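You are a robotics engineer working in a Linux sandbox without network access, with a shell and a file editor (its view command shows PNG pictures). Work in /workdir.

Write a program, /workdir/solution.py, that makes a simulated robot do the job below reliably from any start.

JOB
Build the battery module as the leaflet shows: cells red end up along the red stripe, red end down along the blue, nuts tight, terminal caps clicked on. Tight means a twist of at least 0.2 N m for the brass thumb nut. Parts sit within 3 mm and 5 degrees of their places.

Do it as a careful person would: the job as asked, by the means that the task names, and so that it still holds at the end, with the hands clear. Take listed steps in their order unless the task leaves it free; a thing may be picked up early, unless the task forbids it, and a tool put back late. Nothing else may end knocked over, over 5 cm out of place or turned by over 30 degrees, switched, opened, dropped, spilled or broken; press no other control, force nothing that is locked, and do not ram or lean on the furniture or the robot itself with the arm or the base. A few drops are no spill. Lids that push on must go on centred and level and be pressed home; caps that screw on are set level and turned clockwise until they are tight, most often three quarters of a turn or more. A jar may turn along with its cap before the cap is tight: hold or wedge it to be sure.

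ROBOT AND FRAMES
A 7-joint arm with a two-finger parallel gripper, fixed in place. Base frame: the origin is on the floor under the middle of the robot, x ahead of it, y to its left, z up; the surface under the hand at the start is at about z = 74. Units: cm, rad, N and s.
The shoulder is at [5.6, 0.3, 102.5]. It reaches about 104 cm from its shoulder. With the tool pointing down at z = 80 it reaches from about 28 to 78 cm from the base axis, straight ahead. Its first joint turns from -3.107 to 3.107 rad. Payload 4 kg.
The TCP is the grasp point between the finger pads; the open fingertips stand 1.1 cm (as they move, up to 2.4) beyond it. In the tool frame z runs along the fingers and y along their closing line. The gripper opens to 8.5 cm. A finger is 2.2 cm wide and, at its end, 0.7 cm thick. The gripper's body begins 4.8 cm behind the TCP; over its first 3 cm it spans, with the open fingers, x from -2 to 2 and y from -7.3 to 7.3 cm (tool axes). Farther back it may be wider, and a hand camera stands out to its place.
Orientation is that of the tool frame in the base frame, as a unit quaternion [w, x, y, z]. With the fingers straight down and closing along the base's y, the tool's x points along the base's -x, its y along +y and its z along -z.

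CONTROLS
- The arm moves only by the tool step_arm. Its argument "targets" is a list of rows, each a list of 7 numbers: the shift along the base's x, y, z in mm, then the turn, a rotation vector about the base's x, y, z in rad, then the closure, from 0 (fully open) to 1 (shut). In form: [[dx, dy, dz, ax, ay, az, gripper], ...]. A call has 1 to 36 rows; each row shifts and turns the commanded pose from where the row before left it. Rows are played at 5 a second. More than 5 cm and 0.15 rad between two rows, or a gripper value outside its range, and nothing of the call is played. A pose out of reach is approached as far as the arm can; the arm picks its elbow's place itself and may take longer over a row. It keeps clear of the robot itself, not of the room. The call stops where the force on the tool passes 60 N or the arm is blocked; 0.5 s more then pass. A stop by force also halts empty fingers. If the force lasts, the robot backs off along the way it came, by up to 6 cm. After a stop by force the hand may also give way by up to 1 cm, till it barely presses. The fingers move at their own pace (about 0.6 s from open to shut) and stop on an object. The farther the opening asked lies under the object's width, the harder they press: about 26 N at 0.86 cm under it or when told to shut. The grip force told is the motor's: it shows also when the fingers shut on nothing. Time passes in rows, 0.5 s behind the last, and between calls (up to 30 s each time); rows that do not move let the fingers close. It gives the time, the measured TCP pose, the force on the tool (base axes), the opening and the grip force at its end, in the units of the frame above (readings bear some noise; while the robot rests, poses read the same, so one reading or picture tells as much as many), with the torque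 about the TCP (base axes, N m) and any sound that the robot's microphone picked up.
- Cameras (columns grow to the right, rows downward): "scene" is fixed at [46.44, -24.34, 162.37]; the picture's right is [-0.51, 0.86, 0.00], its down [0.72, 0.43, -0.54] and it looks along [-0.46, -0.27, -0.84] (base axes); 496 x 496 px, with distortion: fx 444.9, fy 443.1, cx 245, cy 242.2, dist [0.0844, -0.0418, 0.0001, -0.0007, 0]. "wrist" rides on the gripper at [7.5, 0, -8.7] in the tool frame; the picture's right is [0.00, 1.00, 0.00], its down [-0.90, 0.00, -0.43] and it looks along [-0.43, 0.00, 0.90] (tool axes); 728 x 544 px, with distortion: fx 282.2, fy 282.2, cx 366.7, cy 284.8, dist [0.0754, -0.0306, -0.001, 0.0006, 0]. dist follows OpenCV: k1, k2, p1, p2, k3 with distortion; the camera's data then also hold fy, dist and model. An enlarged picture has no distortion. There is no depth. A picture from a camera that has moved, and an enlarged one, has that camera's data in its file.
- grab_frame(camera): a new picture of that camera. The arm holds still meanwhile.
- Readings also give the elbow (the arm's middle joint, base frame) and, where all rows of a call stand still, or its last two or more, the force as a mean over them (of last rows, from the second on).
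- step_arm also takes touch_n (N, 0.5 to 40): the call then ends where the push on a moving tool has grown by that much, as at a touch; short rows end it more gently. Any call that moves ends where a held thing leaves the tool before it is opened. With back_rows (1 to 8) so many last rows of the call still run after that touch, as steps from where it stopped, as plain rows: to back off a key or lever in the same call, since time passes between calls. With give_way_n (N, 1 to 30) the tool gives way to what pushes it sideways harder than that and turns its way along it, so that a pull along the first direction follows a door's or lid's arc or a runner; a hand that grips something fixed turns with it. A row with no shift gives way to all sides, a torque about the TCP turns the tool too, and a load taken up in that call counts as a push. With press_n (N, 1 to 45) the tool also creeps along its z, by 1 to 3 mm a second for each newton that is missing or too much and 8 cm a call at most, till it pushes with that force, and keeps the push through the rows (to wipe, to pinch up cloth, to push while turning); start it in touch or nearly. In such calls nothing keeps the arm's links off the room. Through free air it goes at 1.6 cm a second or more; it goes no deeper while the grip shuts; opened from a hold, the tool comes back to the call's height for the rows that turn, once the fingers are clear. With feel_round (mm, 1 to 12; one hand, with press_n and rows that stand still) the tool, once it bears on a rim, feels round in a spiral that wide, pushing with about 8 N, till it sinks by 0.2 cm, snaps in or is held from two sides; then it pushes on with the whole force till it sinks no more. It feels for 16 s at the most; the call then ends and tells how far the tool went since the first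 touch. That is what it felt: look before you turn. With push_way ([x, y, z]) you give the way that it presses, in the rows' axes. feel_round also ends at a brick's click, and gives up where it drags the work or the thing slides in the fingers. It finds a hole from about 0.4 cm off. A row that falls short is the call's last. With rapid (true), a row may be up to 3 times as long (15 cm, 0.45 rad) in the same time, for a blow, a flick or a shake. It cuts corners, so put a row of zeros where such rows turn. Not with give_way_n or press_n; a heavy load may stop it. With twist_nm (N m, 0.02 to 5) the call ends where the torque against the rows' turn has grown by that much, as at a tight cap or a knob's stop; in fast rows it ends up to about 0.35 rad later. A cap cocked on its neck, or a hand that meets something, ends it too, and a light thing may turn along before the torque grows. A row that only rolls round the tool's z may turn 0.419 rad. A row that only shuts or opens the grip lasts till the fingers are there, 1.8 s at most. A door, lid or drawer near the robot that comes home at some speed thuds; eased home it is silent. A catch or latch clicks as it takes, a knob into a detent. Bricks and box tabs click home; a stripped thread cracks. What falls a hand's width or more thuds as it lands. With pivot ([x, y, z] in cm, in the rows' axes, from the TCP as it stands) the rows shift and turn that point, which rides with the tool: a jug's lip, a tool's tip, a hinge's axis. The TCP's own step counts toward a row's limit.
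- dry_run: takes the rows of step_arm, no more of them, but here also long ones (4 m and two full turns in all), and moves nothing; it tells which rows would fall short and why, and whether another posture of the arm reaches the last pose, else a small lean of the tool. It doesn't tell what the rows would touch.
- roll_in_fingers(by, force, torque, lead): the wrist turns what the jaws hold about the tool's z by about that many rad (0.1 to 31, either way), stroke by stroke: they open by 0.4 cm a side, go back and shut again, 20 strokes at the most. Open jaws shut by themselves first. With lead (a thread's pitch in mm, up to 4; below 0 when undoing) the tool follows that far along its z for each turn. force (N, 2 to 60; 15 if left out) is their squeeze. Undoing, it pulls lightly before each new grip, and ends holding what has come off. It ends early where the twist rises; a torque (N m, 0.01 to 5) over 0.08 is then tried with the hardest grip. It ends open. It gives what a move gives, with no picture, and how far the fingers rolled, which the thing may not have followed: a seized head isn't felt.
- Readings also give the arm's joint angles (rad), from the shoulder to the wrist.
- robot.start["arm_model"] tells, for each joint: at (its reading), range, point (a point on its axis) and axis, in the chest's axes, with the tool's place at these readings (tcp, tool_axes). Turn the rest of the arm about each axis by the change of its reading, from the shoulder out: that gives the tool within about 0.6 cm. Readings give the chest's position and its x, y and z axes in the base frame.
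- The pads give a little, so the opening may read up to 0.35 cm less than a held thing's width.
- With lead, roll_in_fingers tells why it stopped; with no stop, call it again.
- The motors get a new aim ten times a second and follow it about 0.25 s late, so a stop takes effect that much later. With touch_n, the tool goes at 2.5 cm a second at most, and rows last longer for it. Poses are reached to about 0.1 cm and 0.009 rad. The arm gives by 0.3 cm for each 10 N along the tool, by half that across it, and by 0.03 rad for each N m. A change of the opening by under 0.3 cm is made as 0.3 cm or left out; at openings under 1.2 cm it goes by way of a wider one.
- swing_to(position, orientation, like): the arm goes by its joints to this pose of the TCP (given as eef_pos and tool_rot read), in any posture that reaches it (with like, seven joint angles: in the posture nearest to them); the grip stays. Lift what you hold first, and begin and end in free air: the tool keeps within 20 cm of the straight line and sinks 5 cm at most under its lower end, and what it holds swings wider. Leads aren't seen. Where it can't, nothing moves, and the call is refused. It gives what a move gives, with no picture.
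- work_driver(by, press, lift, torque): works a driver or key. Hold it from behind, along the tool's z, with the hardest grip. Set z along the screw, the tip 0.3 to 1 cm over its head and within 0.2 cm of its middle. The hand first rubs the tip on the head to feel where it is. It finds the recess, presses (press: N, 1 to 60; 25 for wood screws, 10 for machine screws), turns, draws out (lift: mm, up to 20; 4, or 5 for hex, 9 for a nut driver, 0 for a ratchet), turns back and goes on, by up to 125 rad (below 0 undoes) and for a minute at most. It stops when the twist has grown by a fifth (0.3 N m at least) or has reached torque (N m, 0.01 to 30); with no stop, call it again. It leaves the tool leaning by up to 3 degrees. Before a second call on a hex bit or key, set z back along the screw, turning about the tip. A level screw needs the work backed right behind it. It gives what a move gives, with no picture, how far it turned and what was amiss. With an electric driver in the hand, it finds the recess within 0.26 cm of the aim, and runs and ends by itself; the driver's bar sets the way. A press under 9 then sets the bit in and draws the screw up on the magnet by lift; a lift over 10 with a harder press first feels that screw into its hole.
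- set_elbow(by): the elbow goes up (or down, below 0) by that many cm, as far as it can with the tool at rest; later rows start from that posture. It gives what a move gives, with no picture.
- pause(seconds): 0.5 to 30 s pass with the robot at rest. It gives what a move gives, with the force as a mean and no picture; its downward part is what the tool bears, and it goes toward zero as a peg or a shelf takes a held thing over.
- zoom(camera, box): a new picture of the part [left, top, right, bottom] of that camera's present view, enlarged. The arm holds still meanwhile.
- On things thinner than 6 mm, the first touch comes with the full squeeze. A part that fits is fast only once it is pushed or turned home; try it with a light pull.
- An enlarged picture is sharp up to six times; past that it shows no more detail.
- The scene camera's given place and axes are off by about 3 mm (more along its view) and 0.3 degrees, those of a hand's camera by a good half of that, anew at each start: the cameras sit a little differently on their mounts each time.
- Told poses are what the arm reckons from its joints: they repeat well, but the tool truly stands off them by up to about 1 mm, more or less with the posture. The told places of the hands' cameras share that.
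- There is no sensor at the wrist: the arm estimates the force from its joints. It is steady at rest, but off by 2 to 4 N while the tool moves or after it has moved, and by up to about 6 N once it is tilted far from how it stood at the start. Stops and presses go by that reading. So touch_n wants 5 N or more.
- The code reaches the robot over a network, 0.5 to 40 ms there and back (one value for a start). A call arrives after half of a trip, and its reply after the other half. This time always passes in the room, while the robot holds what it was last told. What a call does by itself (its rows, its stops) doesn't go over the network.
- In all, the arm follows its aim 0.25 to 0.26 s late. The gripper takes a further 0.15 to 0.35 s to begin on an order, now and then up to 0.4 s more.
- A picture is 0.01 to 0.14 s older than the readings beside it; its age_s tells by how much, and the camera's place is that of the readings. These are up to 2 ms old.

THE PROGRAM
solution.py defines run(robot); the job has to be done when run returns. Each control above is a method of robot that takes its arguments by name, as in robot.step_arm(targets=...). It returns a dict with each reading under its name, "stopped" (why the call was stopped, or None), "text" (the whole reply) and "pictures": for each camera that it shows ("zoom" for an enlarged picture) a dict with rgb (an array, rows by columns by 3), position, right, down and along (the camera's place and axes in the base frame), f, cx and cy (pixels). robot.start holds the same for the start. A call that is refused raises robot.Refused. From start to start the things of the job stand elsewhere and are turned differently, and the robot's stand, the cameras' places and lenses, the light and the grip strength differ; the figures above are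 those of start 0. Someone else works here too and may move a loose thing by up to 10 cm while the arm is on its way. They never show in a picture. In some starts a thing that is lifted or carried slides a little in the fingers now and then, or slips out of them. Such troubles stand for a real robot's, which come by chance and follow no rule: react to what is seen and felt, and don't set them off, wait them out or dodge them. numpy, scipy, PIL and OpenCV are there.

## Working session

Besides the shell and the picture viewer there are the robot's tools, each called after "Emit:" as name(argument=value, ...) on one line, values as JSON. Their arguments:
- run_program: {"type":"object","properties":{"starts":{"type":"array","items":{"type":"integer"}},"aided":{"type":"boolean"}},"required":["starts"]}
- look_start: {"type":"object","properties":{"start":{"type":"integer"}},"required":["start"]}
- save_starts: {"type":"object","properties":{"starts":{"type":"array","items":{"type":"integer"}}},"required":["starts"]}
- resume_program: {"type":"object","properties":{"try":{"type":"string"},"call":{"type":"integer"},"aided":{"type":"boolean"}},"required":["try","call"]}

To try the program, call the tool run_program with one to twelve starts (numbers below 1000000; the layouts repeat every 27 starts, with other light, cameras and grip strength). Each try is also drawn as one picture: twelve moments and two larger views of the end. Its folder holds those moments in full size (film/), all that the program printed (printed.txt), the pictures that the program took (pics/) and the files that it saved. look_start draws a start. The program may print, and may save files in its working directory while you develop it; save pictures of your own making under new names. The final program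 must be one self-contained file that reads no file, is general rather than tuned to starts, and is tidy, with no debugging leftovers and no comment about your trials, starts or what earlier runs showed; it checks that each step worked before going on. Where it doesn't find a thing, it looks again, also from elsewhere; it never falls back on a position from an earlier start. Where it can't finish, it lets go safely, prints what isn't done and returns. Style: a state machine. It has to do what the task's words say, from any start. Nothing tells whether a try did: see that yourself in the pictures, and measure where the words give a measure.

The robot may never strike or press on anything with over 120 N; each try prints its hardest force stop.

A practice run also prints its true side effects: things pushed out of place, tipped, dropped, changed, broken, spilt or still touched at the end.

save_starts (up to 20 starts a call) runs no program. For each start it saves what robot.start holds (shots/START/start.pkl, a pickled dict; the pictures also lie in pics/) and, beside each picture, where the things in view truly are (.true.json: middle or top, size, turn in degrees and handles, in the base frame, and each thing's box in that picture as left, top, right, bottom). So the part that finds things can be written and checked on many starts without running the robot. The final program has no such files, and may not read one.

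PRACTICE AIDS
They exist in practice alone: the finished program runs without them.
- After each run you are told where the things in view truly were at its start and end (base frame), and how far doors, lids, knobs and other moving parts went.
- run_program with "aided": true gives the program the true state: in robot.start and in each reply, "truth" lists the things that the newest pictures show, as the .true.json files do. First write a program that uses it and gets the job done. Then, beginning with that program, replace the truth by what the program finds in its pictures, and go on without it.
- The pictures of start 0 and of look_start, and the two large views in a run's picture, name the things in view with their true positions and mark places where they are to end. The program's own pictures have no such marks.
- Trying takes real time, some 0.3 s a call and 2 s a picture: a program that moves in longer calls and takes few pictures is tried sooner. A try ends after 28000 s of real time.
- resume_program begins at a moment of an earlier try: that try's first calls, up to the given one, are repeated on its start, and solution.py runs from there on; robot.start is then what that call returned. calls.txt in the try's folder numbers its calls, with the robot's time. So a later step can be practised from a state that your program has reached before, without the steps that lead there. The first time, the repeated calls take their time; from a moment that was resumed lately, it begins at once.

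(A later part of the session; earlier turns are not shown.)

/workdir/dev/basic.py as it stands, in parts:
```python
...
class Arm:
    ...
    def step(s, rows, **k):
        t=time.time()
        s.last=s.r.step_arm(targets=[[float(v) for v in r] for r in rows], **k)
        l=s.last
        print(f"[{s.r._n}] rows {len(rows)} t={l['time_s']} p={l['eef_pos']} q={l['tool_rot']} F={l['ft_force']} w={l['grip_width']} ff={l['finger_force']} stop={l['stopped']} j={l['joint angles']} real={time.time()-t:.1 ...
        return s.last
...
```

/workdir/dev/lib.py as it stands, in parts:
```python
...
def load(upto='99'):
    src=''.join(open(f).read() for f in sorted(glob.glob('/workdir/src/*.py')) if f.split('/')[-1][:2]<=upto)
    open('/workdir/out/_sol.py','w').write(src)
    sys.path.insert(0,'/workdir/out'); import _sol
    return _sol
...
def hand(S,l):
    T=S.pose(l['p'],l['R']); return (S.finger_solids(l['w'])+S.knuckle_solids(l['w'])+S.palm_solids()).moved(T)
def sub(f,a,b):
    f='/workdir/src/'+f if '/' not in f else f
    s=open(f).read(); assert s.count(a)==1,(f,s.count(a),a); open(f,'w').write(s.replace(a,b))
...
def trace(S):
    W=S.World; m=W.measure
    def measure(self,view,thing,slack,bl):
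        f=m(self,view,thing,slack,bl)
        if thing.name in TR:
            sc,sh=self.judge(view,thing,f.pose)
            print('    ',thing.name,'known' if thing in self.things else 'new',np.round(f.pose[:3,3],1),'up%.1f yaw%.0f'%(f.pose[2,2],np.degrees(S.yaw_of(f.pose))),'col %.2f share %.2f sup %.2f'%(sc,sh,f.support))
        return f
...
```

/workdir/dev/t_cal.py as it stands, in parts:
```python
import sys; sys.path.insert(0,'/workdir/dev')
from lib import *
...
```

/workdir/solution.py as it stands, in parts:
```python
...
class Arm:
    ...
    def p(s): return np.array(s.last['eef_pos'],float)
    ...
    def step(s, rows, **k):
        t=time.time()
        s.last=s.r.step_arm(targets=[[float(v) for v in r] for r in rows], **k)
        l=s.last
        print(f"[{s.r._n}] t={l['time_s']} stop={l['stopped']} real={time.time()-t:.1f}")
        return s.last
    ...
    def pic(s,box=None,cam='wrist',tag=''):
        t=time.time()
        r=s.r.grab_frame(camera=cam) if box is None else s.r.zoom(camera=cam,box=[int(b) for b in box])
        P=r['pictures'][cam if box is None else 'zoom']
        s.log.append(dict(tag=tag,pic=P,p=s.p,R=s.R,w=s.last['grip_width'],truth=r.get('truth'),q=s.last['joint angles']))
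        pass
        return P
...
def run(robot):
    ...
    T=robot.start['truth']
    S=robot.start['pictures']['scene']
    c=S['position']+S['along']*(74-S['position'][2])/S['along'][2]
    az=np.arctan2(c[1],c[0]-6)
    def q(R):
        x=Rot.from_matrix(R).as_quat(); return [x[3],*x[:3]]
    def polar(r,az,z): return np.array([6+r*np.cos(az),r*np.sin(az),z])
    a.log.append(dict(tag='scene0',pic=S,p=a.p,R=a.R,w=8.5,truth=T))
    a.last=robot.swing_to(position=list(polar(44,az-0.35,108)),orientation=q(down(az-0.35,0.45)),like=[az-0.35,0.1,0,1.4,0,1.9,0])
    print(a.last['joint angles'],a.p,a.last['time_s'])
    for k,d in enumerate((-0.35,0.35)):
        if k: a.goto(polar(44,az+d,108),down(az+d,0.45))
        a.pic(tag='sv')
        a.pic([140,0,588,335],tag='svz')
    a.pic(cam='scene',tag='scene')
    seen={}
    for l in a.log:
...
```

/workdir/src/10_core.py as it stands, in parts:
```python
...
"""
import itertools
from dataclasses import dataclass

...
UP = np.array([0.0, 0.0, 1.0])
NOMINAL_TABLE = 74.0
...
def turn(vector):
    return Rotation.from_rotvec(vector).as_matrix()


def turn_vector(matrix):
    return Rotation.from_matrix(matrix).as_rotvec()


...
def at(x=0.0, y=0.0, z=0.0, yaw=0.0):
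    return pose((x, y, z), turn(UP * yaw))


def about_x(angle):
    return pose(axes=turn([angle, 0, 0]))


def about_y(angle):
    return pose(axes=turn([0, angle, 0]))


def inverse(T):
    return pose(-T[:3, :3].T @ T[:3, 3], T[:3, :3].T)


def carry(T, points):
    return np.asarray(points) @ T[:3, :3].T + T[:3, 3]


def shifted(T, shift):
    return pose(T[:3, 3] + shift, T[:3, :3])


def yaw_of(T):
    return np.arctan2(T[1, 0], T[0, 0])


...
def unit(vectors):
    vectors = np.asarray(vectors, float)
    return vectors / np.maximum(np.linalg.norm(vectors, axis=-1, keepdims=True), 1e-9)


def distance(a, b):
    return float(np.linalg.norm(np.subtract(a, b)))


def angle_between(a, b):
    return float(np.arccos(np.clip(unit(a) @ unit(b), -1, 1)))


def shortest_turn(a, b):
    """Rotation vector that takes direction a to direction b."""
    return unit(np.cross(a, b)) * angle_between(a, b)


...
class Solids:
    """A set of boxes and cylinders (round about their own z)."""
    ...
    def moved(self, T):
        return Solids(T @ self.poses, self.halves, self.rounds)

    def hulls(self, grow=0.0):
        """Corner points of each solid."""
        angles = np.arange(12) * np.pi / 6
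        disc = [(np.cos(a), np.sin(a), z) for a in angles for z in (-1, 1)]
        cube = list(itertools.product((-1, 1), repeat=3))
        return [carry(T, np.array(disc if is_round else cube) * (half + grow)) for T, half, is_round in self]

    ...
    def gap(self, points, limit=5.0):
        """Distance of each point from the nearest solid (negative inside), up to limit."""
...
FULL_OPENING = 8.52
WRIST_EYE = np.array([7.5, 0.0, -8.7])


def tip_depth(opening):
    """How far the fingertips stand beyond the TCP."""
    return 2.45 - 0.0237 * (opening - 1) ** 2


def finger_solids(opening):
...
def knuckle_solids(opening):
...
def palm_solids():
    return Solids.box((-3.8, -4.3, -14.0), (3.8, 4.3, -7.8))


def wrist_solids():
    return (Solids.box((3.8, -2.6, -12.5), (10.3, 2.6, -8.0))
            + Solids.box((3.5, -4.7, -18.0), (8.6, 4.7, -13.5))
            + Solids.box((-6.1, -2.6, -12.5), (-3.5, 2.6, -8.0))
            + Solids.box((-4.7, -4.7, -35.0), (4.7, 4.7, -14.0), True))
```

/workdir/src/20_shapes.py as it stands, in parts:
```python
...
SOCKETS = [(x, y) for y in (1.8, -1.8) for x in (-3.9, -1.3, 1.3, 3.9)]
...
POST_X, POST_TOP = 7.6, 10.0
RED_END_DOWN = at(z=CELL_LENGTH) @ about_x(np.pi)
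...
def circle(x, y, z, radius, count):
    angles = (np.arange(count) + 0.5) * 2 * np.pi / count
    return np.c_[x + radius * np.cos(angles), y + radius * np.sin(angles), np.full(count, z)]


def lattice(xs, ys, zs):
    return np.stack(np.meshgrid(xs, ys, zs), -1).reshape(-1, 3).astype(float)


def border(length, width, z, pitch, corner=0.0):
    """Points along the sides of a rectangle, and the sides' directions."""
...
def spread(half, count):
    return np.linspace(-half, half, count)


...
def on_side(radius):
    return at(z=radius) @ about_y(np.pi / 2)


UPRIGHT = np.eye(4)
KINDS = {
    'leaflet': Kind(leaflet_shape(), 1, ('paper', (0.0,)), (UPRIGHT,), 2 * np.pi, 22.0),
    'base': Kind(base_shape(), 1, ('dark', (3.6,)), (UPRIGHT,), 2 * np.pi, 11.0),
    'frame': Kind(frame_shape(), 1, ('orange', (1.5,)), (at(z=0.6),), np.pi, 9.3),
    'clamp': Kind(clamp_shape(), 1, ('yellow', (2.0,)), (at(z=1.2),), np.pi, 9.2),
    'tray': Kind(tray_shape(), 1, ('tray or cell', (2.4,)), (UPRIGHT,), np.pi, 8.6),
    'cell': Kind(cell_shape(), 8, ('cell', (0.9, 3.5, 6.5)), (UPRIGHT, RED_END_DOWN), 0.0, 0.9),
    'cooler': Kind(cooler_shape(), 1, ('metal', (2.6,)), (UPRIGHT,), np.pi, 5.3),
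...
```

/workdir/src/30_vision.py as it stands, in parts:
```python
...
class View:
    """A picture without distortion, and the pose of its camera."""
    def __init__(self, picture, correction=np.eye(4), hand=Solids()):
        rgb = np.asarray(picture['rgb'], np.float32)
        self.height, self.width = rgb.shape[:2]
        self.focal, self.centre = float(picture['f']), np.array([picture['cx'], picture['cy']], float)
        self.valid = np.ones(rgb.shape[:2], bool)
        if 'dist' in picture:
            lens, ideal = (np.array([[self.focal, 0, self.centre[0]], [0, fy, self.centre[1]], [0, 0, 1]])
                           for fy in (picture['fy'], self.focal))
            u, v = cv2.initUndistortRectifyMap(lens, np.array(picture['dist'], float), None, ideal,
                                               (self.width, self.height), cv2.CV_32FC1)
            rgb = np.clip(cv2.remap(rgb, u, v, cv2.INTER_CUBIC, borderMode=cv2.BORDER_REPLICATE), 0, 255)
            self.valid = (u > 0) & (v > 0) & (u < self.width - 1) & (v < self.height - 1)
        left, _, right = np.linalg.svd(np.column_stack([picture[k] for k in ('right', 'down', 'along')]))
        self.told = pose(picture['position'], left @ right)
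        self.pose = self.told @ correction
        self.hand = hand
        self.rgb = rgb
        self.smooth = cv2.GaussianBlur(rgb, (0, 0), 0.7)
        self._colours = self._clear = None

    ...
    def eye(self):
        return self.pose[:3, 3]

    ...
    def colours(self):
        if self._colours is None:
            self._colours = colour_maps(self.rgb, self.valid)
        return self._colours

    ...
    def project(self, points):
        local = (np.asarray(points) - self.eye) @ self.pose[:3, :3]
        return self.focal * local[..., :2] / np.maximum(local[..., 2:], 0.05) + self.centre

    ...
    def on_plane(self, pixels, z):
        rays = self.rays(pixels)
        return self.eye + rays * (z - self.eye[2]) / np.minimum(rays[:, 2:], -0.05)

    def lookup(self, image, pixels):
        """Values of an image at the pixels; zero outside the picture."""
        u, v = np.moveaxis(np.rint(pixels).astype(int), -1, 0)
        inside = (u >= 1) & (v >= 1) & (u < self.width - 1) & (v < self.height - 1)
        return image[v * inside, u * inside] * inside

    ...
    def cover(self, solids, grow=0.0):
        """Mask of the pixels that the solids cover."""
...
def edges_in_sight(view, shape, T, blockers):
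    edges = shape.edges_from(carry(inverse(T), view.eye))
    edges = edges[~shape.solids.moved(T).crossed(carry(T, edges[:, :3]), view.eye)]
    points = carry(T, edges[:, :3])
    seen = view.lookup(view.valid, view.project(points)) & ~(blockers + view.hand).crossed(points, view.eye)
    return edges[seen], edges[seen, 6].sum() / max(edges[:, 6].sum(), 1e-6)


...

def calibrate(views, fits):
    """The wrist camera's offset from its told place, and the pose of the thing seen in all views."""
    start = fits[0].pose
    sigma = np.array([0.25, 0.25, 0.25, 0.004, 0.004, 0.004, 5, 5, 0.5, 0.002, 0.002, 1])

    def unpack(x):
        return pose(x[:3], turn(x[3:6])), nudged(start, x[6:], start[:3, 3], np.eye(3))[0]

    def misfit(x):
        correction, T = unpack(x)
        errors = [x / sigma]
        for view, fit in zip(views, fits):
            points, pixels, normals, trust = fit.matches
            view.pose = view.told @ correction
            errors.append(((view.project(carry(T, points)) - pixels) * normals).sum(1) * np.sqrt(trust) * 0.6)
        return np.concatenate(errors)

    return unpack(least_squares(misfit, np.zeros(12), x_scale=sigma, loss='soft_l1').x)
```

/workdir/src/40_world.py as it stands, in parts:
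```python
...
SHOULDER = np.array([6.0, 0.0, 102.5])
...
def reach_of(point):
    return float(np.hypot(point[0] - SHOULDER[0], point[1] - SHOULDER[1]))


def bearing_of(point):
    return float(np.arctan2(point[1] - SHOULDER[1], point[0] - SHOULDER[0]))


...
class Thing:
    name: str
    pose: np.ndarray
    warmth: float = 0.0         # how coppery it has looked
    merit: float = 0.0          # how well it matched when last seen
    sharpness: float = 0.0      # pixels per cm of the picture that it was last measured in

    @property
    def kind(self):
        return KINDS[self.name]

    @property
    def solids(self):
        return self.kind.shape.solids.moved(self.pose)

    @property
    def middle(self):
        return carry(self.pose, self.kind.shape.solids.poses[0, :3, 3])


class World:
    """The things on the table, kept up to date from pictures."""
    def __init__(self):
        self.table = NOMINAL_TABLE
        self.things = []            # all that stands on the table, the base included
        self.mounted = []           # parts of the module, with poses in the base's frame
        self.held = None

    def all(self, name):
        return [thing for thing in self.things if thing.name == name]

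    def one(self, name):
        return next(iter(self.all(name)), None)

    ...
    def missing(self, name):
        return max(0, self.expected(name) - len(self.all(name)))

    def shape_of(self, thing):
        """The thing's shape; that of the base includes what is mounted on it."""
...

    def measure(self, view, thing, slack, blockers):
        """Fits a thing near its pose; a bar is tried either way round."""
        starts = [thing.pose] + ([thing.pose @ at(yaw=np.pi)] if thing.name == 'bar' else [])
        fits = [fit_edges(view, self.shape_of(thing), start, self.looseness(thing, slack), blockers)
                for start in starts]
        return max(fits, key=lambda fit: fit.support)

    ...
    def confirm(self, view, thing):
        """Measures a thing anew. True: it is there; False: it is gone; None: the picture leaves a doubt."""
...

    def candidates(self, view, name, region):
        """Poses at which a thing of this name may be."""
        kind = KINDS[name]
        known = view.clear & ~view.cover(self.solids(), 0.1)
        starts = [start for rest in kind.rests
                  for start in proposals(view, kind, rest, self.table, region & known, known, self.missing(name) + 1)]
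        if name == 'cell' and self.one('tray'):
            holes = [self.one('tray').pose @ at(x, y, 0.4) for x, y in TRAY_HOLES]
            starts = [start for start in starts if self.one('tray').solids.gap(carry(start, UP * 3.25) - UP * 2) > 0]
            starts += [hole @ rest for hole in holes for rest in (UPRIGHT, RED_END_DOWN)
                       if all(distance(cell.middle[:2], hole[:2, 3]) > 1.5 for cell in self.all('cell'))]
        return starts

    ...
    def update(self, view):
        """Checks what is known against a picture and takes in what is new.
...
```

```bash
cd /workdir/src && cat > 50_arm.py <<'E'


# ---------------------------------------------------------------- the arm

UPPER_ARM, FOREARM, HAND_LENGTH = 42.07, 31.44, 30.95
STRETCH = 72.0              # farthest distance of the wrist from the shoulder that is used
SAFE_HEIGHT = 11.5          # above all the parts


class Setback(Exception):
    """A step has not gone as planned."""


def pointing_down(yaw, tilt=0.0, roll=0.0):
    """Tool axes with the camera's side toward yaw; tilt lifts that side, roll lifts one finger."""
    return (at(yaw=yaw) @ about_x(np.pi) @ about_y(tilt) @ about_x(roll))[:3, :3]


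def polar(reach, bearing, z):
    return np.array([SHOULDER[0] + reach * np.cos(bearing), SHOULDER[1] + reach * np.sin(bearing), z])


def wrist_of(T):
    return T[:3, 3] - HAND_LENGTH * T[:3, 2]


def strain(T, stretch=STRETCH):
    """How awkward a tool pose is for the arm with its elbow up; infinite where it can't be taken."""
    span = wrist_of(T) - SHOULDER
    length = np.linalg.norm(span)
    if not 24 < length <= stretch or np.hypot(span[0], span[1]) < 20:
        return np.inf
    left = unit(np.cross(UP, span))
    droop = np.arccos((length ** 2 + FOREARM ** 2 - UPPER_ARM ** 2) / (2 * length * FOREARM))
    forearm = turn(left * droop) @ span / length
    hinge = unit(np.cross(forearm, T[:3, 2]))
    bend = angle_between(forearm, T[:3, 2])
    twist = angle_between(-hinge, T[:3, 1])
    if not 0.2 < bend < 1.99 or hinge @ left < -0.3 or twist > 2.75:
        return np.inf
    return 0.05 * twist ** 2 + 0.15 * max(0.0, length - 70) ** 2


def within_reach(T):
    """The pose, drawn toward the robot as far as needed."""
    span = wrist_of(T) - SHOULDER
    flat = np.hypot(span[0], span[1])
    excess = max(0.0, flat - np.sqrt(max((STRETCH - 0.02) ** 2 - span[2] ** 2, 400)))
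    return shifted(T, -excess * span * (1, 1, 0) / flat)


def arm_coordinates(T):
    """Reach, bearing, height, lean (2) and yaw; the last three are relative to the bearing."""
    bearing = bearing_of(T[:3, 3])
    axes = turn(-bearing * UP) @ T[:3, :3]
    lean = shortest_turn(-UP, axes[:, 2])
    return np.array([reach_of(T[:3, 3]), bearing, T[2, 3], lean[0], lean[1], yaw_of(turn(-lean) @ axes)])


def arm_pose(coordinates):
    reach, bearing, z, lean_x, lean_y, yaw = coordinates
    return pose(polar(reach, bearing, z), turn(bearing * UP) @ turn([lean_x, lean_y, 0]) @ pointing_down(yaw))


def sweep(start, end, pace=4.0):
    """Poses from start (left out) to end on an arc round the robot, easing in and out."""
    a, b = arm_coordinates(start), arm_coordinates(end)
    change = b - a
    length = np.linalg.norm(change[:3] * (1, max(a[0], b[0]), 1))
    angle = abs(change[1] + change[5]) + np.hypot(change[3], change[4]) + abs(change[1]) * np.hypot(a[3], a[4])
    count = int(np.ceil(1.3 * max(length / pace, angle / 0.135, 0.1)))
    share = np.arange(1, count + 1) / count
    share -= 0.3 * np.sin(2 * np.pi * share) / (2 * np.pi)
    return [within_reach(arm_pose(a + s * change)) for s in share[:-1]] + [end]


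def line(start, end, pace=3.0):
    """Poses from start (left out) to end on a straight line."""
    shift, spin = end[:3, 3] - start[:3, 3], turn_vector(end[:3, :3] @ start[:3, :3].T)
    count = int(np.ceil(max(np.linalg.norm(shift) / pace, np.linalg.norm(spin) / 0.13, 0.1)))
    return [pose(start[:3, 3] + s * shift, turn(s * spin) @ start[:3, :3]) for s in np.arange(1, count + 1) / count]


class Arm:
    def __init__(self, robot):
        self.robot = robot
        self.reading = robot.start
        self.closure = float(np.clip(1 - self.opening / FULL_OPENING, 0, 1))

    @property
    def pose(self):
        w, x, y, z = self.reading['tool_rot']
        return pose(self.reading['eef_pos'], Rotation.from_quat([x, y, z, w]).as_matrix())

    @property
    def opening(self):
        return float(self.reading['grip_width'])

    @property
    def text(self):
        return self.reading['text'].lower()

    def solids(self):
        """The parts of the hand that the wrist camera sees."""
        return (finger_solids(self.opening) + knuckle_solids(self.opening) + palm_solids()).moved(self.pose)

    def ask_opening(self, opening):
        """Sets the opening for the moves that follow."""
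        self.closure = float(np.clip(1 - opening / FULL_OPENING, 0, 1))

    def play(self, poses, **options):
        """Moves through the poses. Returns why the arm stopped early, or None."""
        rows, last = [], self.pose
        for goal in poses:
            for T in line(last, goal, 4.8):
                shift, spin = T[:3, 3] - last[:3, 3], turn_vector(T[:3, :3] @ last[:3, :3].T)
                rows.append([*map(float, 10 * shift), *map(float, spin), self.closure])
                last = T
        for first in range(0, len(rows), 36):
            self.reading = self.robot.step_arm(targets=rows[first:first + 36], **options)
            if self.reading['stopped']:
                return self.reading['stopped']
        return None

    def follow(self, poses):
        """Moves through free air."""
        stop = self.play(poses)
        if stop:
            raise Setback(stop)
        self.settle(poses[-1], 0.25)

    def settle(self, goal, tolerance=0.035, tries=4):
        """Takes out what the arm stands off the goal."""
        for _ in range(tries):
            lean = np.linalg.norm(turn_vector(goal[:3, :3] @ self.pose[:3, :3].T))
            if distance(self.pose[:3, 3], goal[:3, 3]) < tolerance and lean < 0.004 + 0.05 * tolerance:
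                return
            stop = self.play(line(self.pose, goal))
            if stop:
                raise Setback(stop)

    def feel(self, goal, force, pace=0.5, **options):
        """Moves in a line until the goal or a touch. Tells whether it touched."""
        stop = self.play(line(self.pose, goal, pace), touch_n=force, **options)
        if stop and 'force' not in stop:
            raise Setback(stop)
        return bool(stop)

    def grip(self, opening):
        self.ask_opening(opening)
        self.play([self.pose] * 2)

    def swing(self, goal):
        """Goes to a pose by the joints, into the posture with the elbow up."""
        x, y, z, w = Rotation.from_matrix(goal[:3, :3]).as_quat()
        self.reading = self.robot.swing_to(position=goal[:3, 3].tolist(), orientation=[float(w), float(x), float(y), float(z)],
                                           like=[bearing_of(goal[:3, 3]), 0.1, 0, 1.4, 0, 1.9, 0])


class Eye:
    """The camera on the wrist."""

    def __init__(self, robot, arm):
        self.robot, self.arm = robot, arm
        self.lens = robot.start['pictures']['wrist']
        self.mount = inverse(arm.pose) @ View(self.lens).told
        self.correction = np.eye(4)

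    def wide(self):
        picture = self.robot.grab_frame(camera='wrist')['pictures']['wrist']
        return View(picture, self.correction, self.arm.solids())

    def close_up(self, points):
        """An enlarged picture of the points' surroundings."""
        lens, size = self.lens, np.array(self.lens['rgb'].shape[1::-1], float)
        local = carry(inverse(self.arm.pose @ self.mount @ self.correction), points)
        flat = local[:, :2] / np.maximum(local[:, 2:], 1.0)
        stretch = 1 + lens['dist'][0] * np.minimum((flat ** 2).sum(1, keepdims=True), 1.0)
        pixels = np.clip(lens['f'] * flat * stretch + (lens['cx'], lens['cy']), 0, size)
        low, high = pixels.min(0), pixels.max(0)
        half = size / 2 * np.clip(((high - low) / size).max() + 0.03, 0.2, 0.9)
        middle = np.clip((low + high) / 2, half, size - half)
        box = [int(round(value)) for value in (*(middle - half), *(middle + half))]
        picture = self.robot.zoom(camera='wrist', box=box)['pictures']['zoom']
        return View(picture, self.correction, self.arm.solids())
E
cat > 60_plan.py <<'E'


# ---------------------------------------------------------------- grips and ways

@dataclass(frozen=True)
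class Hold:
    """How an upright part is taken."""
    centre: tuple           # the point of the part that comes between the pads
    lowest: float           # how far down the fingertips may go, from the part's underside
    width: float
    is_round: bool
    lift: float = 3.5       # how far it has to rise straight up


HOLDS = {
    'base': Hold((0, 0, 2.6), 1.5, 6.2, False, 0.5),
    'cooler': Hold((0, 0, 1.6), 0.6, 1.6, False),
    'cell': Hold((0, 0, 6.0), 5.25, 1.8, True, 7.2),
    'frame': Hold((0, 0, 2.2), 1.25, 1.7, True),
    'bar': Hold((2.6, 0, 1.1), 0.5, 1.2, True),
    'clamp': Hold((0, 0, 0.45), 0.0, 5.4, False),
    'nut': Hold((0, 0, 0.8), 0.25, 2.6, True),
    'red cap': Hold((0, 0, 0.9), 0.25, 1.5, True),
    'black cap': Hold((0, 0, 0.9), 0.25, 1.5, True),
}
YAWS = np.arange(24) * np.pi / 12
SLANT = np.radians(35)      # between the fingers and a part that is to be turned over
WRIST_SKIN = (palm_solids() + wrist_solids()).skin(1.6)


@dataclass
class Grip:
    tool: np.ndarray        # where the tool goes to take the part
    in_hand: np.ndarray     # the part's pose in the tool's frame once it is held
    centre: np.ndarray      # the point between the pads, in the part's frame
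    width: float
    lift: float
    cost: float
    opening: float = 0.0


@dataclass
class Plan:
    thing: Thing
    grip: Grip
    goal: np.ndarray        # where the part is to go: in the base's frame if it is mounted
    mounts: bool
    cost: float


@functools.lru_cache(maxsize=None)
def hand_skin(opening):
    return finger_solids(opening).skin(0.45), np.vstack([knuckle_solids(opening).skin(1.1), WRIST_SKIN])


def upright_grips(thing, tilts=(0, 0.1, -0.1, 0.2, -0.2, 0.33, -0.33, 0.47, 0.6), rolls=(0, 0.1, -0.1, 0.2, -0.2, 0.3, -0.3)):
    """Grips from above on a standing part, leaning more or less."""
    hold = HOLDS[thing.name]
    frame = thing.pose @ RED_END_DOWN if thing.name == 'cell' and thing.pose[2, 2] < 0 else thing.pose
    centre = np.array(hold.centre, float)

    def tool(yaw, tilt, roll):
        axes = pointing_down(yaw, tilt, roll)
        tip_height = hold.lowest + 1.1 * abs(np.sin(tilt)) + (hold.width / 2 + 0.3) * abs(np.sin(roll))
        beyond = (centre[2] - tip_height) / -axes[2, 2]
        return frame @ pose(centre + axes[:, 2] * (beyond - tip_depth(hold.width)), axes)

    rolls = [0] if hold.is_round else [roll for roll in rolls if abs(roll) * hold.width < 0.7]
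    return [Grip(tool(yaw, tilt, roll), inverse(tool(yaw, tilt, 0)) @ thing.pose,
                 carry(inverse(thing.pose) @ frame, centre), hold.width, hold.lift,
                 4 * abs(tilt) + 0.3 * (tilt < 0) + 12 * abs(roll))
            for tilt in tilts for roll in rolls for yaw in (YAWS if hold.is_round else (0, np.pi))]


def slanting_grips(thing, end):
    """Grips on a round part from beyond one of its ends (1: top, -1: bottom), for a quarter turn."""
    radius, half_length = thing.kind.shape.solids.halves[0, [0, 2]]
    along = -end * thing.pose[:3, 2]
    if abs(along[2]) > 0.7:
        acrosses = [unit(np.cross(along, (np.cos(yaw), np.sin(yaw), 0))) for yaw in YAWS]
    else:
        acrosses = [unit(np.cross(np.cross(along, -UP), along))]
    grips = []
    for across in acrosses:
        z, x = np.cos(SLANT) * along + np.sin(SLANT) * across, np.sin(SLANT) * along - np.cos(SLANT) * across
        depth = min(3.0, 2 * half_length - 0.7)
        tip = thing.middle + along * (depth - half_length) + across * (radius - 0.16 - 1.1 * np.cos(SLANT))
        tool = pose(tip - z * tip_depth(2 * radius), np.column_stack([x, np.cross(z, x), z]))
        centre = carry(inverse(thing.pose), thing.middle + along * (max(depth - 0.85, 0.3) - half_length))
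        grips.append(Grip(tool, inverse(tool) @ thing.pose, centre, 2 * radius, HOLDS[thing.name].lift, 0.0))
    return grips


def lying_grips(thing):
    """Grips from above across a round part that lies on its side."""
    radius = thing.kind.shape.solids.halves[0, 0]
    heading = np.arctan2(thing.pose[1, 2], thing.pose[0, 2])
    grips = []
    for yaw, tilt in itertools.product((heading, heading + np.pi), (0, 0.25, 0.5)):
        axes = pointing_down(yaw, tilt)
        beyond = (radius - 0.16 - 1.1 * np.sin(tilt)) / np.cos(tilt)
        tool = pose(thing.middle + axes[:, 2] * (beyond - tip_depth(2 * radius)), axes)
        grips.append(Grip(tool, inverse(tool) @ thing.pose, carry(inverse(thing.pose), thing.middle),
                          2 * radius, 3.5, 4 * tilt))
    return grips


class Planner:
    def __init__(self, world):
        self.world = world

    def hand_room(self, tool, opening, solids):
        """Least gap between the hand and the table or the solids; the hand's upper part wants more."""
        fingers, upper = (carry(tool, points) for points in hand_skin(round(opening, 1)))
        table = self.world.table
        if fingers[:, 2].min() < table + 0.05:
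            return -1.0
        return min(solids.gap(fingers, 2.0).min(), solids.gap(upper, 2.4).min() - 0.4, upper[:, 2].min() - table - 0.2)

    @staticmethod
    def crowding(room):
        return np.inf if room < 0.08 else 0.5 / (room + 0.15)

    def usable(self, thing, grips):
        """The grips that the arm can take without touching anything else, the cheapest first."""
        others = self.world.solids(but=[thing])
        for grip in grips:
            grip.cost += max(strain(grip.tool), strain(shifted(grip.tool, UP * grip.lift)))
        queue = sorted((grip for grip in grips if np.isfinite(grip.cost)), key=lambda grip: grip.cost)
        for grip in queue:
            options = []
            for play, penalty in ((1.4, 0.0), (0.7, 0.5)):
                opening = grip.width + play
                tool = shifted(grip.tool, grip.tool[:3, 2] * min(0.0, tip_depth(grip.width) - tip_depth(opening)))
                options.append((self.crowding(self.hand_room(tool, opening, others)) + penalty, opening))
                if options[0][0] < 0.8:
                    break
            crowding, grip.opening = min(options)
            if np.isfinite(crowding):
                yield grip, grip.cost + crowding

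    def mount(self, thing, step, grips):
        """The best grip and seat for mounting a part, or None."""
        base = self.world.one('base')
        others = self.world.solids(but=[thing])
        costs, best = {}, None
        for grip, cost in self.usable(thing, grips):
            if best and grip.cost + 0.4 > best.cost:
                break
            for seat in step.seats(thing):
                tool = base.pose @ seat @ inverse(grip.in_hand)
                key = np.round(tool, 2).tobytes()
                if key not in costs:
                    high = shifted(tool, UP * (SAFE_HEIGHT - 0.7 - step.place[2]))
                    costs[key] = max(strain(tool), strain(high)) + step.preference(inverse(base.pose) @ tool)
                    if np.isfinite(costs[key]):
                        costs[key] += self.crowding(self.hand_room(tool, grip.width + 0.5, others))
                total = cost + costs[key]
                if np.isfinite(total) and (best is None or total < best.cost):
                    best = Plan(thing, grip, seat, True, total)
        return best

    def free_spots(self, thing, most=12):
        """Places on the bare table, well within reach, with room round them."""
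        world = self.world
        spots = world.bare_spots(but=thing)
        spots = spots[[36 < reach_of(spot) < 64 for spot in spots]]
        if not len(spots):
            return []
        others = world.solids(but=[thing])
        room = np.minimum(spots[:, 2], others.gap(np.c_[spots[:, :2], np.full(len(spots), world.table + 0.2)], 14.0))
        merit = np.minimum(room, thing.kind.radius + 10) - 0.1 * np.linalg.norm(spots[:, :2] - thing.middle[:2], axis=1)
        merit[room < min(thing.kind.radius, 4.0) + 2.5] = -np.inf
        chosen = []
        while len(chosen) < most and np.isfinite(merit.max()):
            chosen.append(spots[np.argmax(merit), :2])
            merit[np.linalg.norm(spots[:, :2] - chosen[-1], axis=1) < 5] = -np.inf
        return chosen

    def relocate(self, thing, grips, quarter_turns, accept):
        """A plan that sets a part down on a free spot where accept holds for it, or None.

        The part is turned by so many quarter turns about the closing line.
        """
        others = self.world.solids(but=[thing])
        skin = thing.kind.shape.solids.skin(0.8)
        options = sorted(itertools.islice(self.usable(thing, grips), 8), key=lambda option: option[1])[:3]
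        for spot, (grip, cost) in itertools.product(self.free_spots(thing), options):
            held = inverse(grip.in_hand)[:3, :3]
            level = thing.pose[:3, :3] @ held
            lean = np.arctan2(level[2, 0], -level[2, 2]) if quarter_turns or abs(thing.pose[2, 2]) < 0.7 else None
            if lean is None:
                lean = np.arctan2(held[2, 0] * np.sign(thing.pose[2, 2]), abs(held[2, 2]))
            tools = []
            for yaw in bearing_of(spot) + YAWS:
                part = pose(axes=pointing_down(yaw, lean + quarter_turns * np.pi / 2) @ held.T)
                points = carry(part, skin)
                part[:3, 3] = (*(spot - points[:, :2].mean(0)), self.world.table - points[:, 2].min())
                tool = part @ inverse(grip.in_hand)
                tools.append((max(strain(tool), strain(shifted(tool, UP * 8))), tool, part))
            for effort, tool, part in sorted(tools, key=lambda entry: entry[0]):
                if (np.isfinite(effort) and others.gap(carry(part, skin)).min() > 1.5
                        and self.hand_room(tool, grip.width + 1.0, others) > 0.6 and self.supposing(thing, part, accept)):
                    return Plan(thing, grip, part, False, cost + effort + 5)
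        return None

    @staticmethod
    def supposing(thing, T, test):
        """The outcome of a test with the thing imagined at another pose."""
        present, thing.pose = thing.pose, T
        try:
            return test()
        finally:
            thing.pose = present

    def site_ok(self, T):
        """Whether all steps can be done on a base that stands there."""
        posts = carry(T, [(POST_X, 0, 0), (-POST_X, 0, 0)])
        sockets = carry(T, [(x, y, 0) for x, y in SOCKETS])
        if max(map(reach_of, posts)) > 69.6 or max(map(reach_of, sockets)) > 68.4 or reach_of(T[:3, 3]) < 40:
            return False
        leaflet = self.world.one('leaflet')
        swept = np.vstack([circle(*post[:2], self.world.table + 19.5, 10.7, 24) for post in posts])
        return leaflet is None or leaflet.solids.gap(swept).min() > 1.0

    def new_site(self, base):
        """Grip, goal and height for sliding or carrying the base to where it can be worked on, or None."""
        others = self.world.solids(but=[base])
        rim = border(19.6, 10.0, (0.15, 1.2), 0.6)[0]
        inward = -unit((base.pose[:3, 3] - SHOULDER) * (1, 1, 0))
        moves = sorted(itertools.product(np.arange(0, 26, 1.5), np.arange(-15, 16, 1.5), np.arange(-4, 5) * 0.2),
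                       key=lambda move: np.hypot(move[0], move[1]) + 9 * abs(move[2]))
        goals = [pose(base.pose[:3, 3] + ahead * inward + aside * np.cross(UP, inward), turn(UP * spin) @ base.pose[:3, :3])
                 for ahead, aside, spin in moves]
        goals = [goal for goal in goals if self.site_ok(shifted(goal, -0.6 * inward))
                 and others.gap(carry(goal, rim)).min() > 1.6 and others.gap(carry(goal, lattice(spread(8, 17), spread(4, 9), 0.2))).min() > 0.5]
        grips = [grip for grip, _ in self.usable(base, upright_grips(base, tilts=(0, 0.1, -0.1, 0.2, 0.3)))]
        for height, goal, grip in itertools.product((0.0, 3.8, 7.6), goals, grips[:3]):
            way = np.array([shifted(T, UP * height) for T in line(base.pose, goal, 1.0)])
            if (np.isfinite(strain(way[-1] @ inverse(grip.in_hand)))
                    and others.gap(np.vstack([carry(T, rim) for T in way]), 1.0).min() > 0.5):
                return grip, goal, height
        return None

    def way(self, start, goal, opening, load):
        """Poses that lead from start to goal above the things on the table; load is held, in the tool's frame."""
        others = self.world.solids(but=[self.world.held])
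        points = np.vstack([*hand_skin(round(opening, 1)), load])[::2]

        def room(poses):
            return others.gap(np.vstack([carry(T, points) for T in poses]), 1.5).min()

        def raised(T, height, inward):
            T = shifted(T, UP * max(0.0, self.world.table + height - carry(T, points)[:, 2].min()))
            return within_reach(shifted(T, -inward * unit((T[:3, 3] - SHOULDER) * (1, 1, 0))))

        wanted = min(0.8, room([start]), room([goal])) - 0.1
        short = distance(start[:3, 3], goal[:3, 3]) < 6 and np.trace(start[:3, :3].T @ goal[:3, :3]) > 2.8
        options = []
        for height, inward in [(0, 0)] * short + [(8.3, 0), (SAFE_HEIGHT, 0), (SAFE_HEIGHT, 8), (15, 8), (15, 16), (28, 20)]:
            corners = [start, raised(start, height, 0), raised(start, height, inward),
                       raised(goal, height, inward), raised(goal, height, 0), goal]
            poses = [T for a, b in zip(corners, corners[1:]) if np.abs(a - b).max() > 1e-3 for T in sweep(a, b)] or [goal]
            options.append((room([T for a, b in zip([start] + poses, poses) for T in line(a, b, 1.5)]), poses))
            if options[-1][0] >= wanted:
                return poses
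        return max(options, key=lambda option: option[0])[1]
E
cat > 70_job.py <<'E'


# ---------------------------------------------------------------- the leaflet's steps

@dataclass(frozen=True)
class Step:
    label: str
    name: str
    place: tuple            # of the middle of the part's underside, in the base's frame
    entry: float            # how far above its seat the part first meets the module
    yaw: float = 0.0
    red_up: bool = True
    copper: bool = False

    def seats(self, thing):
        """The poses, in the base's frame, in which the part is rightly seated."""
        span = thing.kind.span
        yaws = YAWS if not span else [self.yaw] if self.name == 'bar' else [0, np.pi]
        return [at(*self.place, yaw) @ (UPRIGHT if self.red_up else RED_END_DOWN) for yaw in yaws]

    def preference(self, tool):
        """Extra cost of a tool pose in the base's frame."""
        if self.name == 'nut':
            return np.inf if tool[2, 2] > -0.9995 else 0.5 * (1 - tool[0, 0] * np.sign(self.place[0]))
        if self.name in ('frame', 'bar'):
            return 0.6 * abs(tool[0, 0])
        return 0.0


def leaflet_steps(base):
    """The steps in the leaflet's order; each row of cells is filled toward the camera's side."""
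    outward = np.sign(base[:2, 0] @ (base[:2, 3] - SHOULDER[:2])) or 1
    row = [x * outward for x in (-3.9, -1.3, 1.3, 3.9)]
    return ([Step('cooling plate', 'cooler', (0, 0, 3.6), 0.9)]
            + [Step(f'cell {n + 1} on the blue side', 'cell', (x, 1.8, 1.3), 2.3, red_up=False) for n, x in enumerate(row)]
            + [Step(f'cell {n + 1} on the red side', 'cell', (x, -1.8, 1.3), 2.3) for n, x in enumerate(row)]
            + [Step('upper frame', 'frame', (0, 0, 7.0), 3.0),
               Step('copper bus bar', 'bar', (0, 1.8, 7.9), 0.3, yaw=np.pi, copper=True),
               Step('nickel bus bar', 'bar', (0, -1.8, 7.9), 0.3),
               Step('clamp plate', 'clamp', (0, 0, 8.2), 2.3),
               Step('first nut', 'nut', (POST_X, 0, 9.0), 1.0),
               Step('second nut', 'nut', (-POST_X, 0, 9.0), 1.0),
               Step('red cap', 'red cap', (2.6, -1.8, 9.5), 1.0),
               Step('black cap', 'black cap', (-2.6, 1.8, 9.5), 1.0)])


# ---------------------------------------------------------------- the state machine

COPPER_WARMTH = 0.35
NUT_TWIST = 0.32
MOST_SETBACKS = 10          # for each step


class Job:
    """Each state is a method that returns the next state."""

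    def __init__(self, robot):
        self.robot = robot
        self.arm = Arm(robot)
        self.eye = Eye(robot, self.arm)
        self.world = World()
        self.planner = Planner(self.world)
        scene = View(robot.start['pictures']['scene'])
        self.bearing = bearing_of(scene.on_plane(scene.centre[None], NOMINAL_TABLE)[0])
        self.steps = None
        self.plan = None
        self.in_hand = None
        self.setbacks = 0

    def run(self):
        state = self.survey
        while state:
            try:
                state = state()
            except (Setback, self.robot.Refused) as setback:
                print(f'Setback in {state.__name__}: {setback}')
                self.setbacks += 1
                state = self.recover if self.setbacks <= MOST_SETBACKS else self.give_up if state != self.give_up else None

    @property
    def step(self):
        return self.steps[0]

    @property
    def base(self):
        if not self.world.one('base'):
            raise Setback('the base is not where it was')
        return self.world.one('base')

    # ---- moving and looking

    def carry_along(self):
        if self.world.held:
            self.world.held.pose = self.arm.pose @ self.in_hand

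    def travel(self, goal):
        held = self.world.held
        load = carry(self.in_hand, held.kind.shape.solids.skin(0.6)) if held else np.zeros((0, 3))
        opening = self.arm.opening if held else max(self.arm.opening, FULL_OPENING * (1 - self.arm.closure))
        self.arm.follow(self.planner.way(self.arm.pose, goal, opening, load))
        self.carry_along()

    def look(self):
        view = self.eye.wide()
        self.world.update(view)
        return view

    def viewpoints(self):
        """Poses from which the table is seen, the likeliest first."""
        for reach, tilt, height, turns in ((44, 0.45, 34, (-0.33, 0.33)), (32, 0.2, 30, (0.3, -0.3)),
                                           (58, 0.4, 28, (-0.4, 0, 0.4)), (44, 0.4, 34, (1.0, -1.0, -1.7, 1.7))):
            for bearing in np.clip(self.bearing + np.array(turns), -3.0, 3.0):
                yield pose(polar(reach, bearing, self.world.table + height), pointing_down(bearing, tilt))

    def search(self, found, most=None):
        """Looks from one place after another until found() holds."""
        for viewpoint in itertools.islice(self.viewpoints(), most):
            if found():
                break
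            if not self.world.held:
                self.arm.ask_opening(FULL_OPENING)
            self.travel(viewpoint)
            self.look()
        return found()

    def rise(self, height=SAFE_HEIGHT):
        """Goes straight up until the fingertips are at this height above the table."""
        tips = carry(self.arm.pose, UP * tip_depth(self.arm.opening))[2] - 1.1 * abs(self.arm.pose[2, 0])
        if tips < self.world.table + height:
            top = shifted(self.arm.pose, UP * (self.world.table + height - tips))
            self.arm.follow([within_reach(T) for T in line(self.arm.pose, top)])
        self.carry_along()

    # ---- getting ready

    def survey(self):
        self.arm.grip(FULL_OPENING)
        self.arm.swing(next(self.viewpoints()))
        self.search(lambda: not any(self.world.missing(name) for name in KINDS), most=4)
        if not self.search(lambda: self.world.one('base')):
            raise Setback('the base was not found')
        self.bearing = bearing_of(self.base.middle)
        return self.calibrate if self.planner.site_ok(self.base.pose) else self.move_base

    def move_base(self):
        """Draws the base to where the hand can stand upright over all of it."""
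        for _ in range(2):
            site = self.planner.new_site(self.base)
            if site is None:
                raise Setback('there is no free place for the base')
            grip, goal, height = site
            if self.look_at(grip):
                break
        base = self.base
        site = self.planner.new_site(base)
        if site is None:
            raise Setback('there is no free place for the base')
        grip, goal, height = site
        self.close_on(base, grip)
        way = [shifted(T, UP * height) @ inverse(grip.in_hand) for T in [base.pose] + line(base.pose, goal, 0.8)]
        try:
            self.arm.play(way)
            if height:
                self.arm.feel(shifted(self.arm.pose, -UP * (height + 0.1)), 10)
            base.pose = at(*(self.arm.pose @ grip.in_hand)[:2, 3], self.world.table, yaw_of(self.arm.pose @ grip.in_hand))
        finally:
            self.arm.grip(grip.opening)
        self.rise()
        self.look()
        if not self.planner.site_ok(self.base.pose):
            raise Setback('the base is still out of reach')
        return self.calibrate if self.steps is None else self.choose

    def calibrate(self):
        """Finds how the camera truly sits, from three views of the base."""
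        base, views = self.base, []
        for turned in (-1.3, 0.0, 1.3):
            yaw = bearing_of(base.middle) + turned
            self.travel(within_reach(pose(base.pose[:3, 3] + UP * 15.5, pointing_down(yaw))))
            if not self.world.confirm(self.eye.wide(), base):
                raise Setback('the base is not where it was')
            views.append(self.eye.close_up(np.vstack(base.solids.hulls())))
        for _ in range(2):
            fits = [fit_edges(view, base.kind.shape, base.pose, np.array([0.25, 0.25, 0.15, 0.004, 0.004, 0.02]),
                              self.world.solids(but=[base])) for view in views]
            if min(fit.support for fit in fits) < 0.5:
                raise Setback('the base was not seen well')
            correction, T = calibrate(views, fits, self.world.table)
            base.pose = at(*T[:3, 3], yaw_of(T))
        self.eye.correction, self.world.table = correction, base.pose[2, 3]
        for thing in self.world.things:
            thing.sharpness = 0.0
        self.steps = leaflet_steps(base.pose)
        return self.choose

    # ---- choosing a part and a grip

    def suitable(self):
        """The loose parts that could serve the present step."""
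        things = self.world.all(self.step.name)
        return [thing for thing in things if thing.warmth > COPPER_WARMTH] if self.step.copper else things

    def plan_for(self, thing):
        """What to do next with this part: mount it, turn it or bring it nearer."""
        planner, step = self.planner, self.step
        end = 1 if step.red_up else -1

        def mount():
            return planner.mount(thing, step, upright_grips(thing))

        def can_stand_up():
            return any(planner.usable(thing, slanting_grips(thing, end)))

        def can_be_taken():
            return any(planner.usable(thing, upright_grips(thing, tilts=(0,))))

        upright = end * thing.pose[2, 2]
        if upright > 0.7:
            return mount() or planner.relocate(thing, upright_grips(thing), 0, mount)
        if upright < -0.7:
            return (planner.relocate(thing, slanting_grips(thing, -end), 1, can_stand_up)
                    or planner.relocate(thing, upright_grips(thing), 0, can_be_taken))
        return (planner.relocate(thing, slanting_grips(thing, end), -1, can_be_taken)
                or planner.relocate(thing, lying_grips(thing), 0, can_stand_up))

    def best_plan(self):
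        """Of the parts that need least turning, the plan for the one that is easiest to take."""
        end = 1 if self.step.red_up else -1
        for turned in (1, 0, -1):
            things = [thing for thing in self.suitable() if round(end * thing.pose[2, 2]) == turned]
            things.sort(key=lambda thing: -self.world.solids(but=[thing]).gap(thing.middle + UP, 8.0))
            plans = list(itertools.islice(filter(None, map(self.plan_for, things)), 3 if turned == 1 else 1))
            if plans:
                return min(plans, key=lambda plan: plan.cost)
        return None

    def choose(self):
        if not self.steps:
            return self.finish
        if not self.search(lambda: self.world.one('base') and self.suitable()):
            raise Setback(f'the part for the {self.step.label} was not found')
        self.plan = self.best_plan()
        if self.plan:
            return self.take
        if self.step.name == 'clamp':
            return self.rake
        raise Setback(f'no grip was found for the {self.step.label}')

    # ---- taking a part

    def look_at(self, grip):
        """Takes a picture from above a grip. Tells whether the hand was there already."""
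        tips = carry(grip.tool, UP * tip_depth(grip.width))[2] - self.world.table
        above = within_reach(shifted(grip.tool, UP * max(5.0, 8.5 - tips)))
        while self.planner.hand_room(above, FULL_OPENING, self.world.solids()) < 0.7 and above[2, 3] < self.world.table + 25:
            above = within_reach(shifted(above, UP))
        if distance(above[:3, 3], self.arm.pose[:3, 3]) < 2.5 and np.trace(above[:3, :3].T @ self.arm.pose[:3, :3]) > 2.85:
            return True
        self.arm.ask_opening(FULL_OPENING)
        self.travel(above)
        self.look()
        return False

    def close_on(self, thing, grip):
        """Lowers the open fingers round a part, makes sure that it is there and grips it."""
        arm = self.arm
        arm.ask_opening(grip.opening)
        arm.follow(line(arm.pose, within_reach(shifted(grip.tool, UP * (arm.pose[2, 3] - grip.tool[2, 3])))) + [])
        arm.follow(line(arm.pose, shifted(grip.tool, UP * min(grip.lift + 1.0, arm.pose[2, 3] - grip.tool[2, 3]))))
        if arm.feel(grip.tool, 9) and arm.pose[2, 3] > grip.tool[2, 3] + 0.25:
            raise Setback('the fingers met something on the way down')
        before = thing.pose
        view = self.eye.wide()
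        fit = self.world.measure(view, thing, 0.25, self.world.solids(but=[thing]), either_way=False)
        if fit.support < 0.4:
            raise Setback('the part is not between the fingers')
        thing.pose = fit.pose
        shift = carry(thing.pose, grip.centre) - carry(before, grip.centre)
        arm.settle(shifted(grip.tool, shift * (1, 1, 0)), 0.07)
        arm.grip(grip.width - 1.0)
        if not grip.width - 0.45 < arm.opening < grip.width + 0.2:
            arm.grip(grip.opening)
            raise Setback(f'the fingers closed to {arm.opening} cm, not on the part')

    def take(self):
        if self.plan.thing not in self.world.things or not self.look_at(self.plan.grip):
            things = self.suitable()
            thing = min(things, key=lambda thing: distance(thing.middle, self.plan.thing.middle), default=None)
            if thing is None or distance(thing.middle, self.plan.thing.middle) > 3:
                raise Setback('the part is not where it was')
            self.plan = self.plan_for(thing)
            if self.plan is None:
                raise Setback('the part cannot be taken as it lies')
            return self.take
        thing, grip = self.plan.thing, self.plan.grip
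        self.close_on(thing, grip)
        self.in_hand = shifted(grip.in_hand, carry(inverse(self.arm.pose) @ thing.pose, grip.centre) * (1, 0, 1)
                               - carry(grip.in_hand, grip.centre) * (1, 0, 1))
        self.world.things.remove(thing)
        self.world.held = thing
        self.arm.follow(line(self.arm.pose, shifted(self.arm.pose, UP * grip.lift), 1.5))
        return self.bring if self.plan.mounts else self.set_down

    def measure_held(self, view, slack):
        """Measures how the part sits in the fingers."""
        held, tool = self.world.held, self.arm.pose
        self.carry_along()
        spin = 0.15 * slack if HOLDS[held.name].is_round and held.kind.span else 0.004
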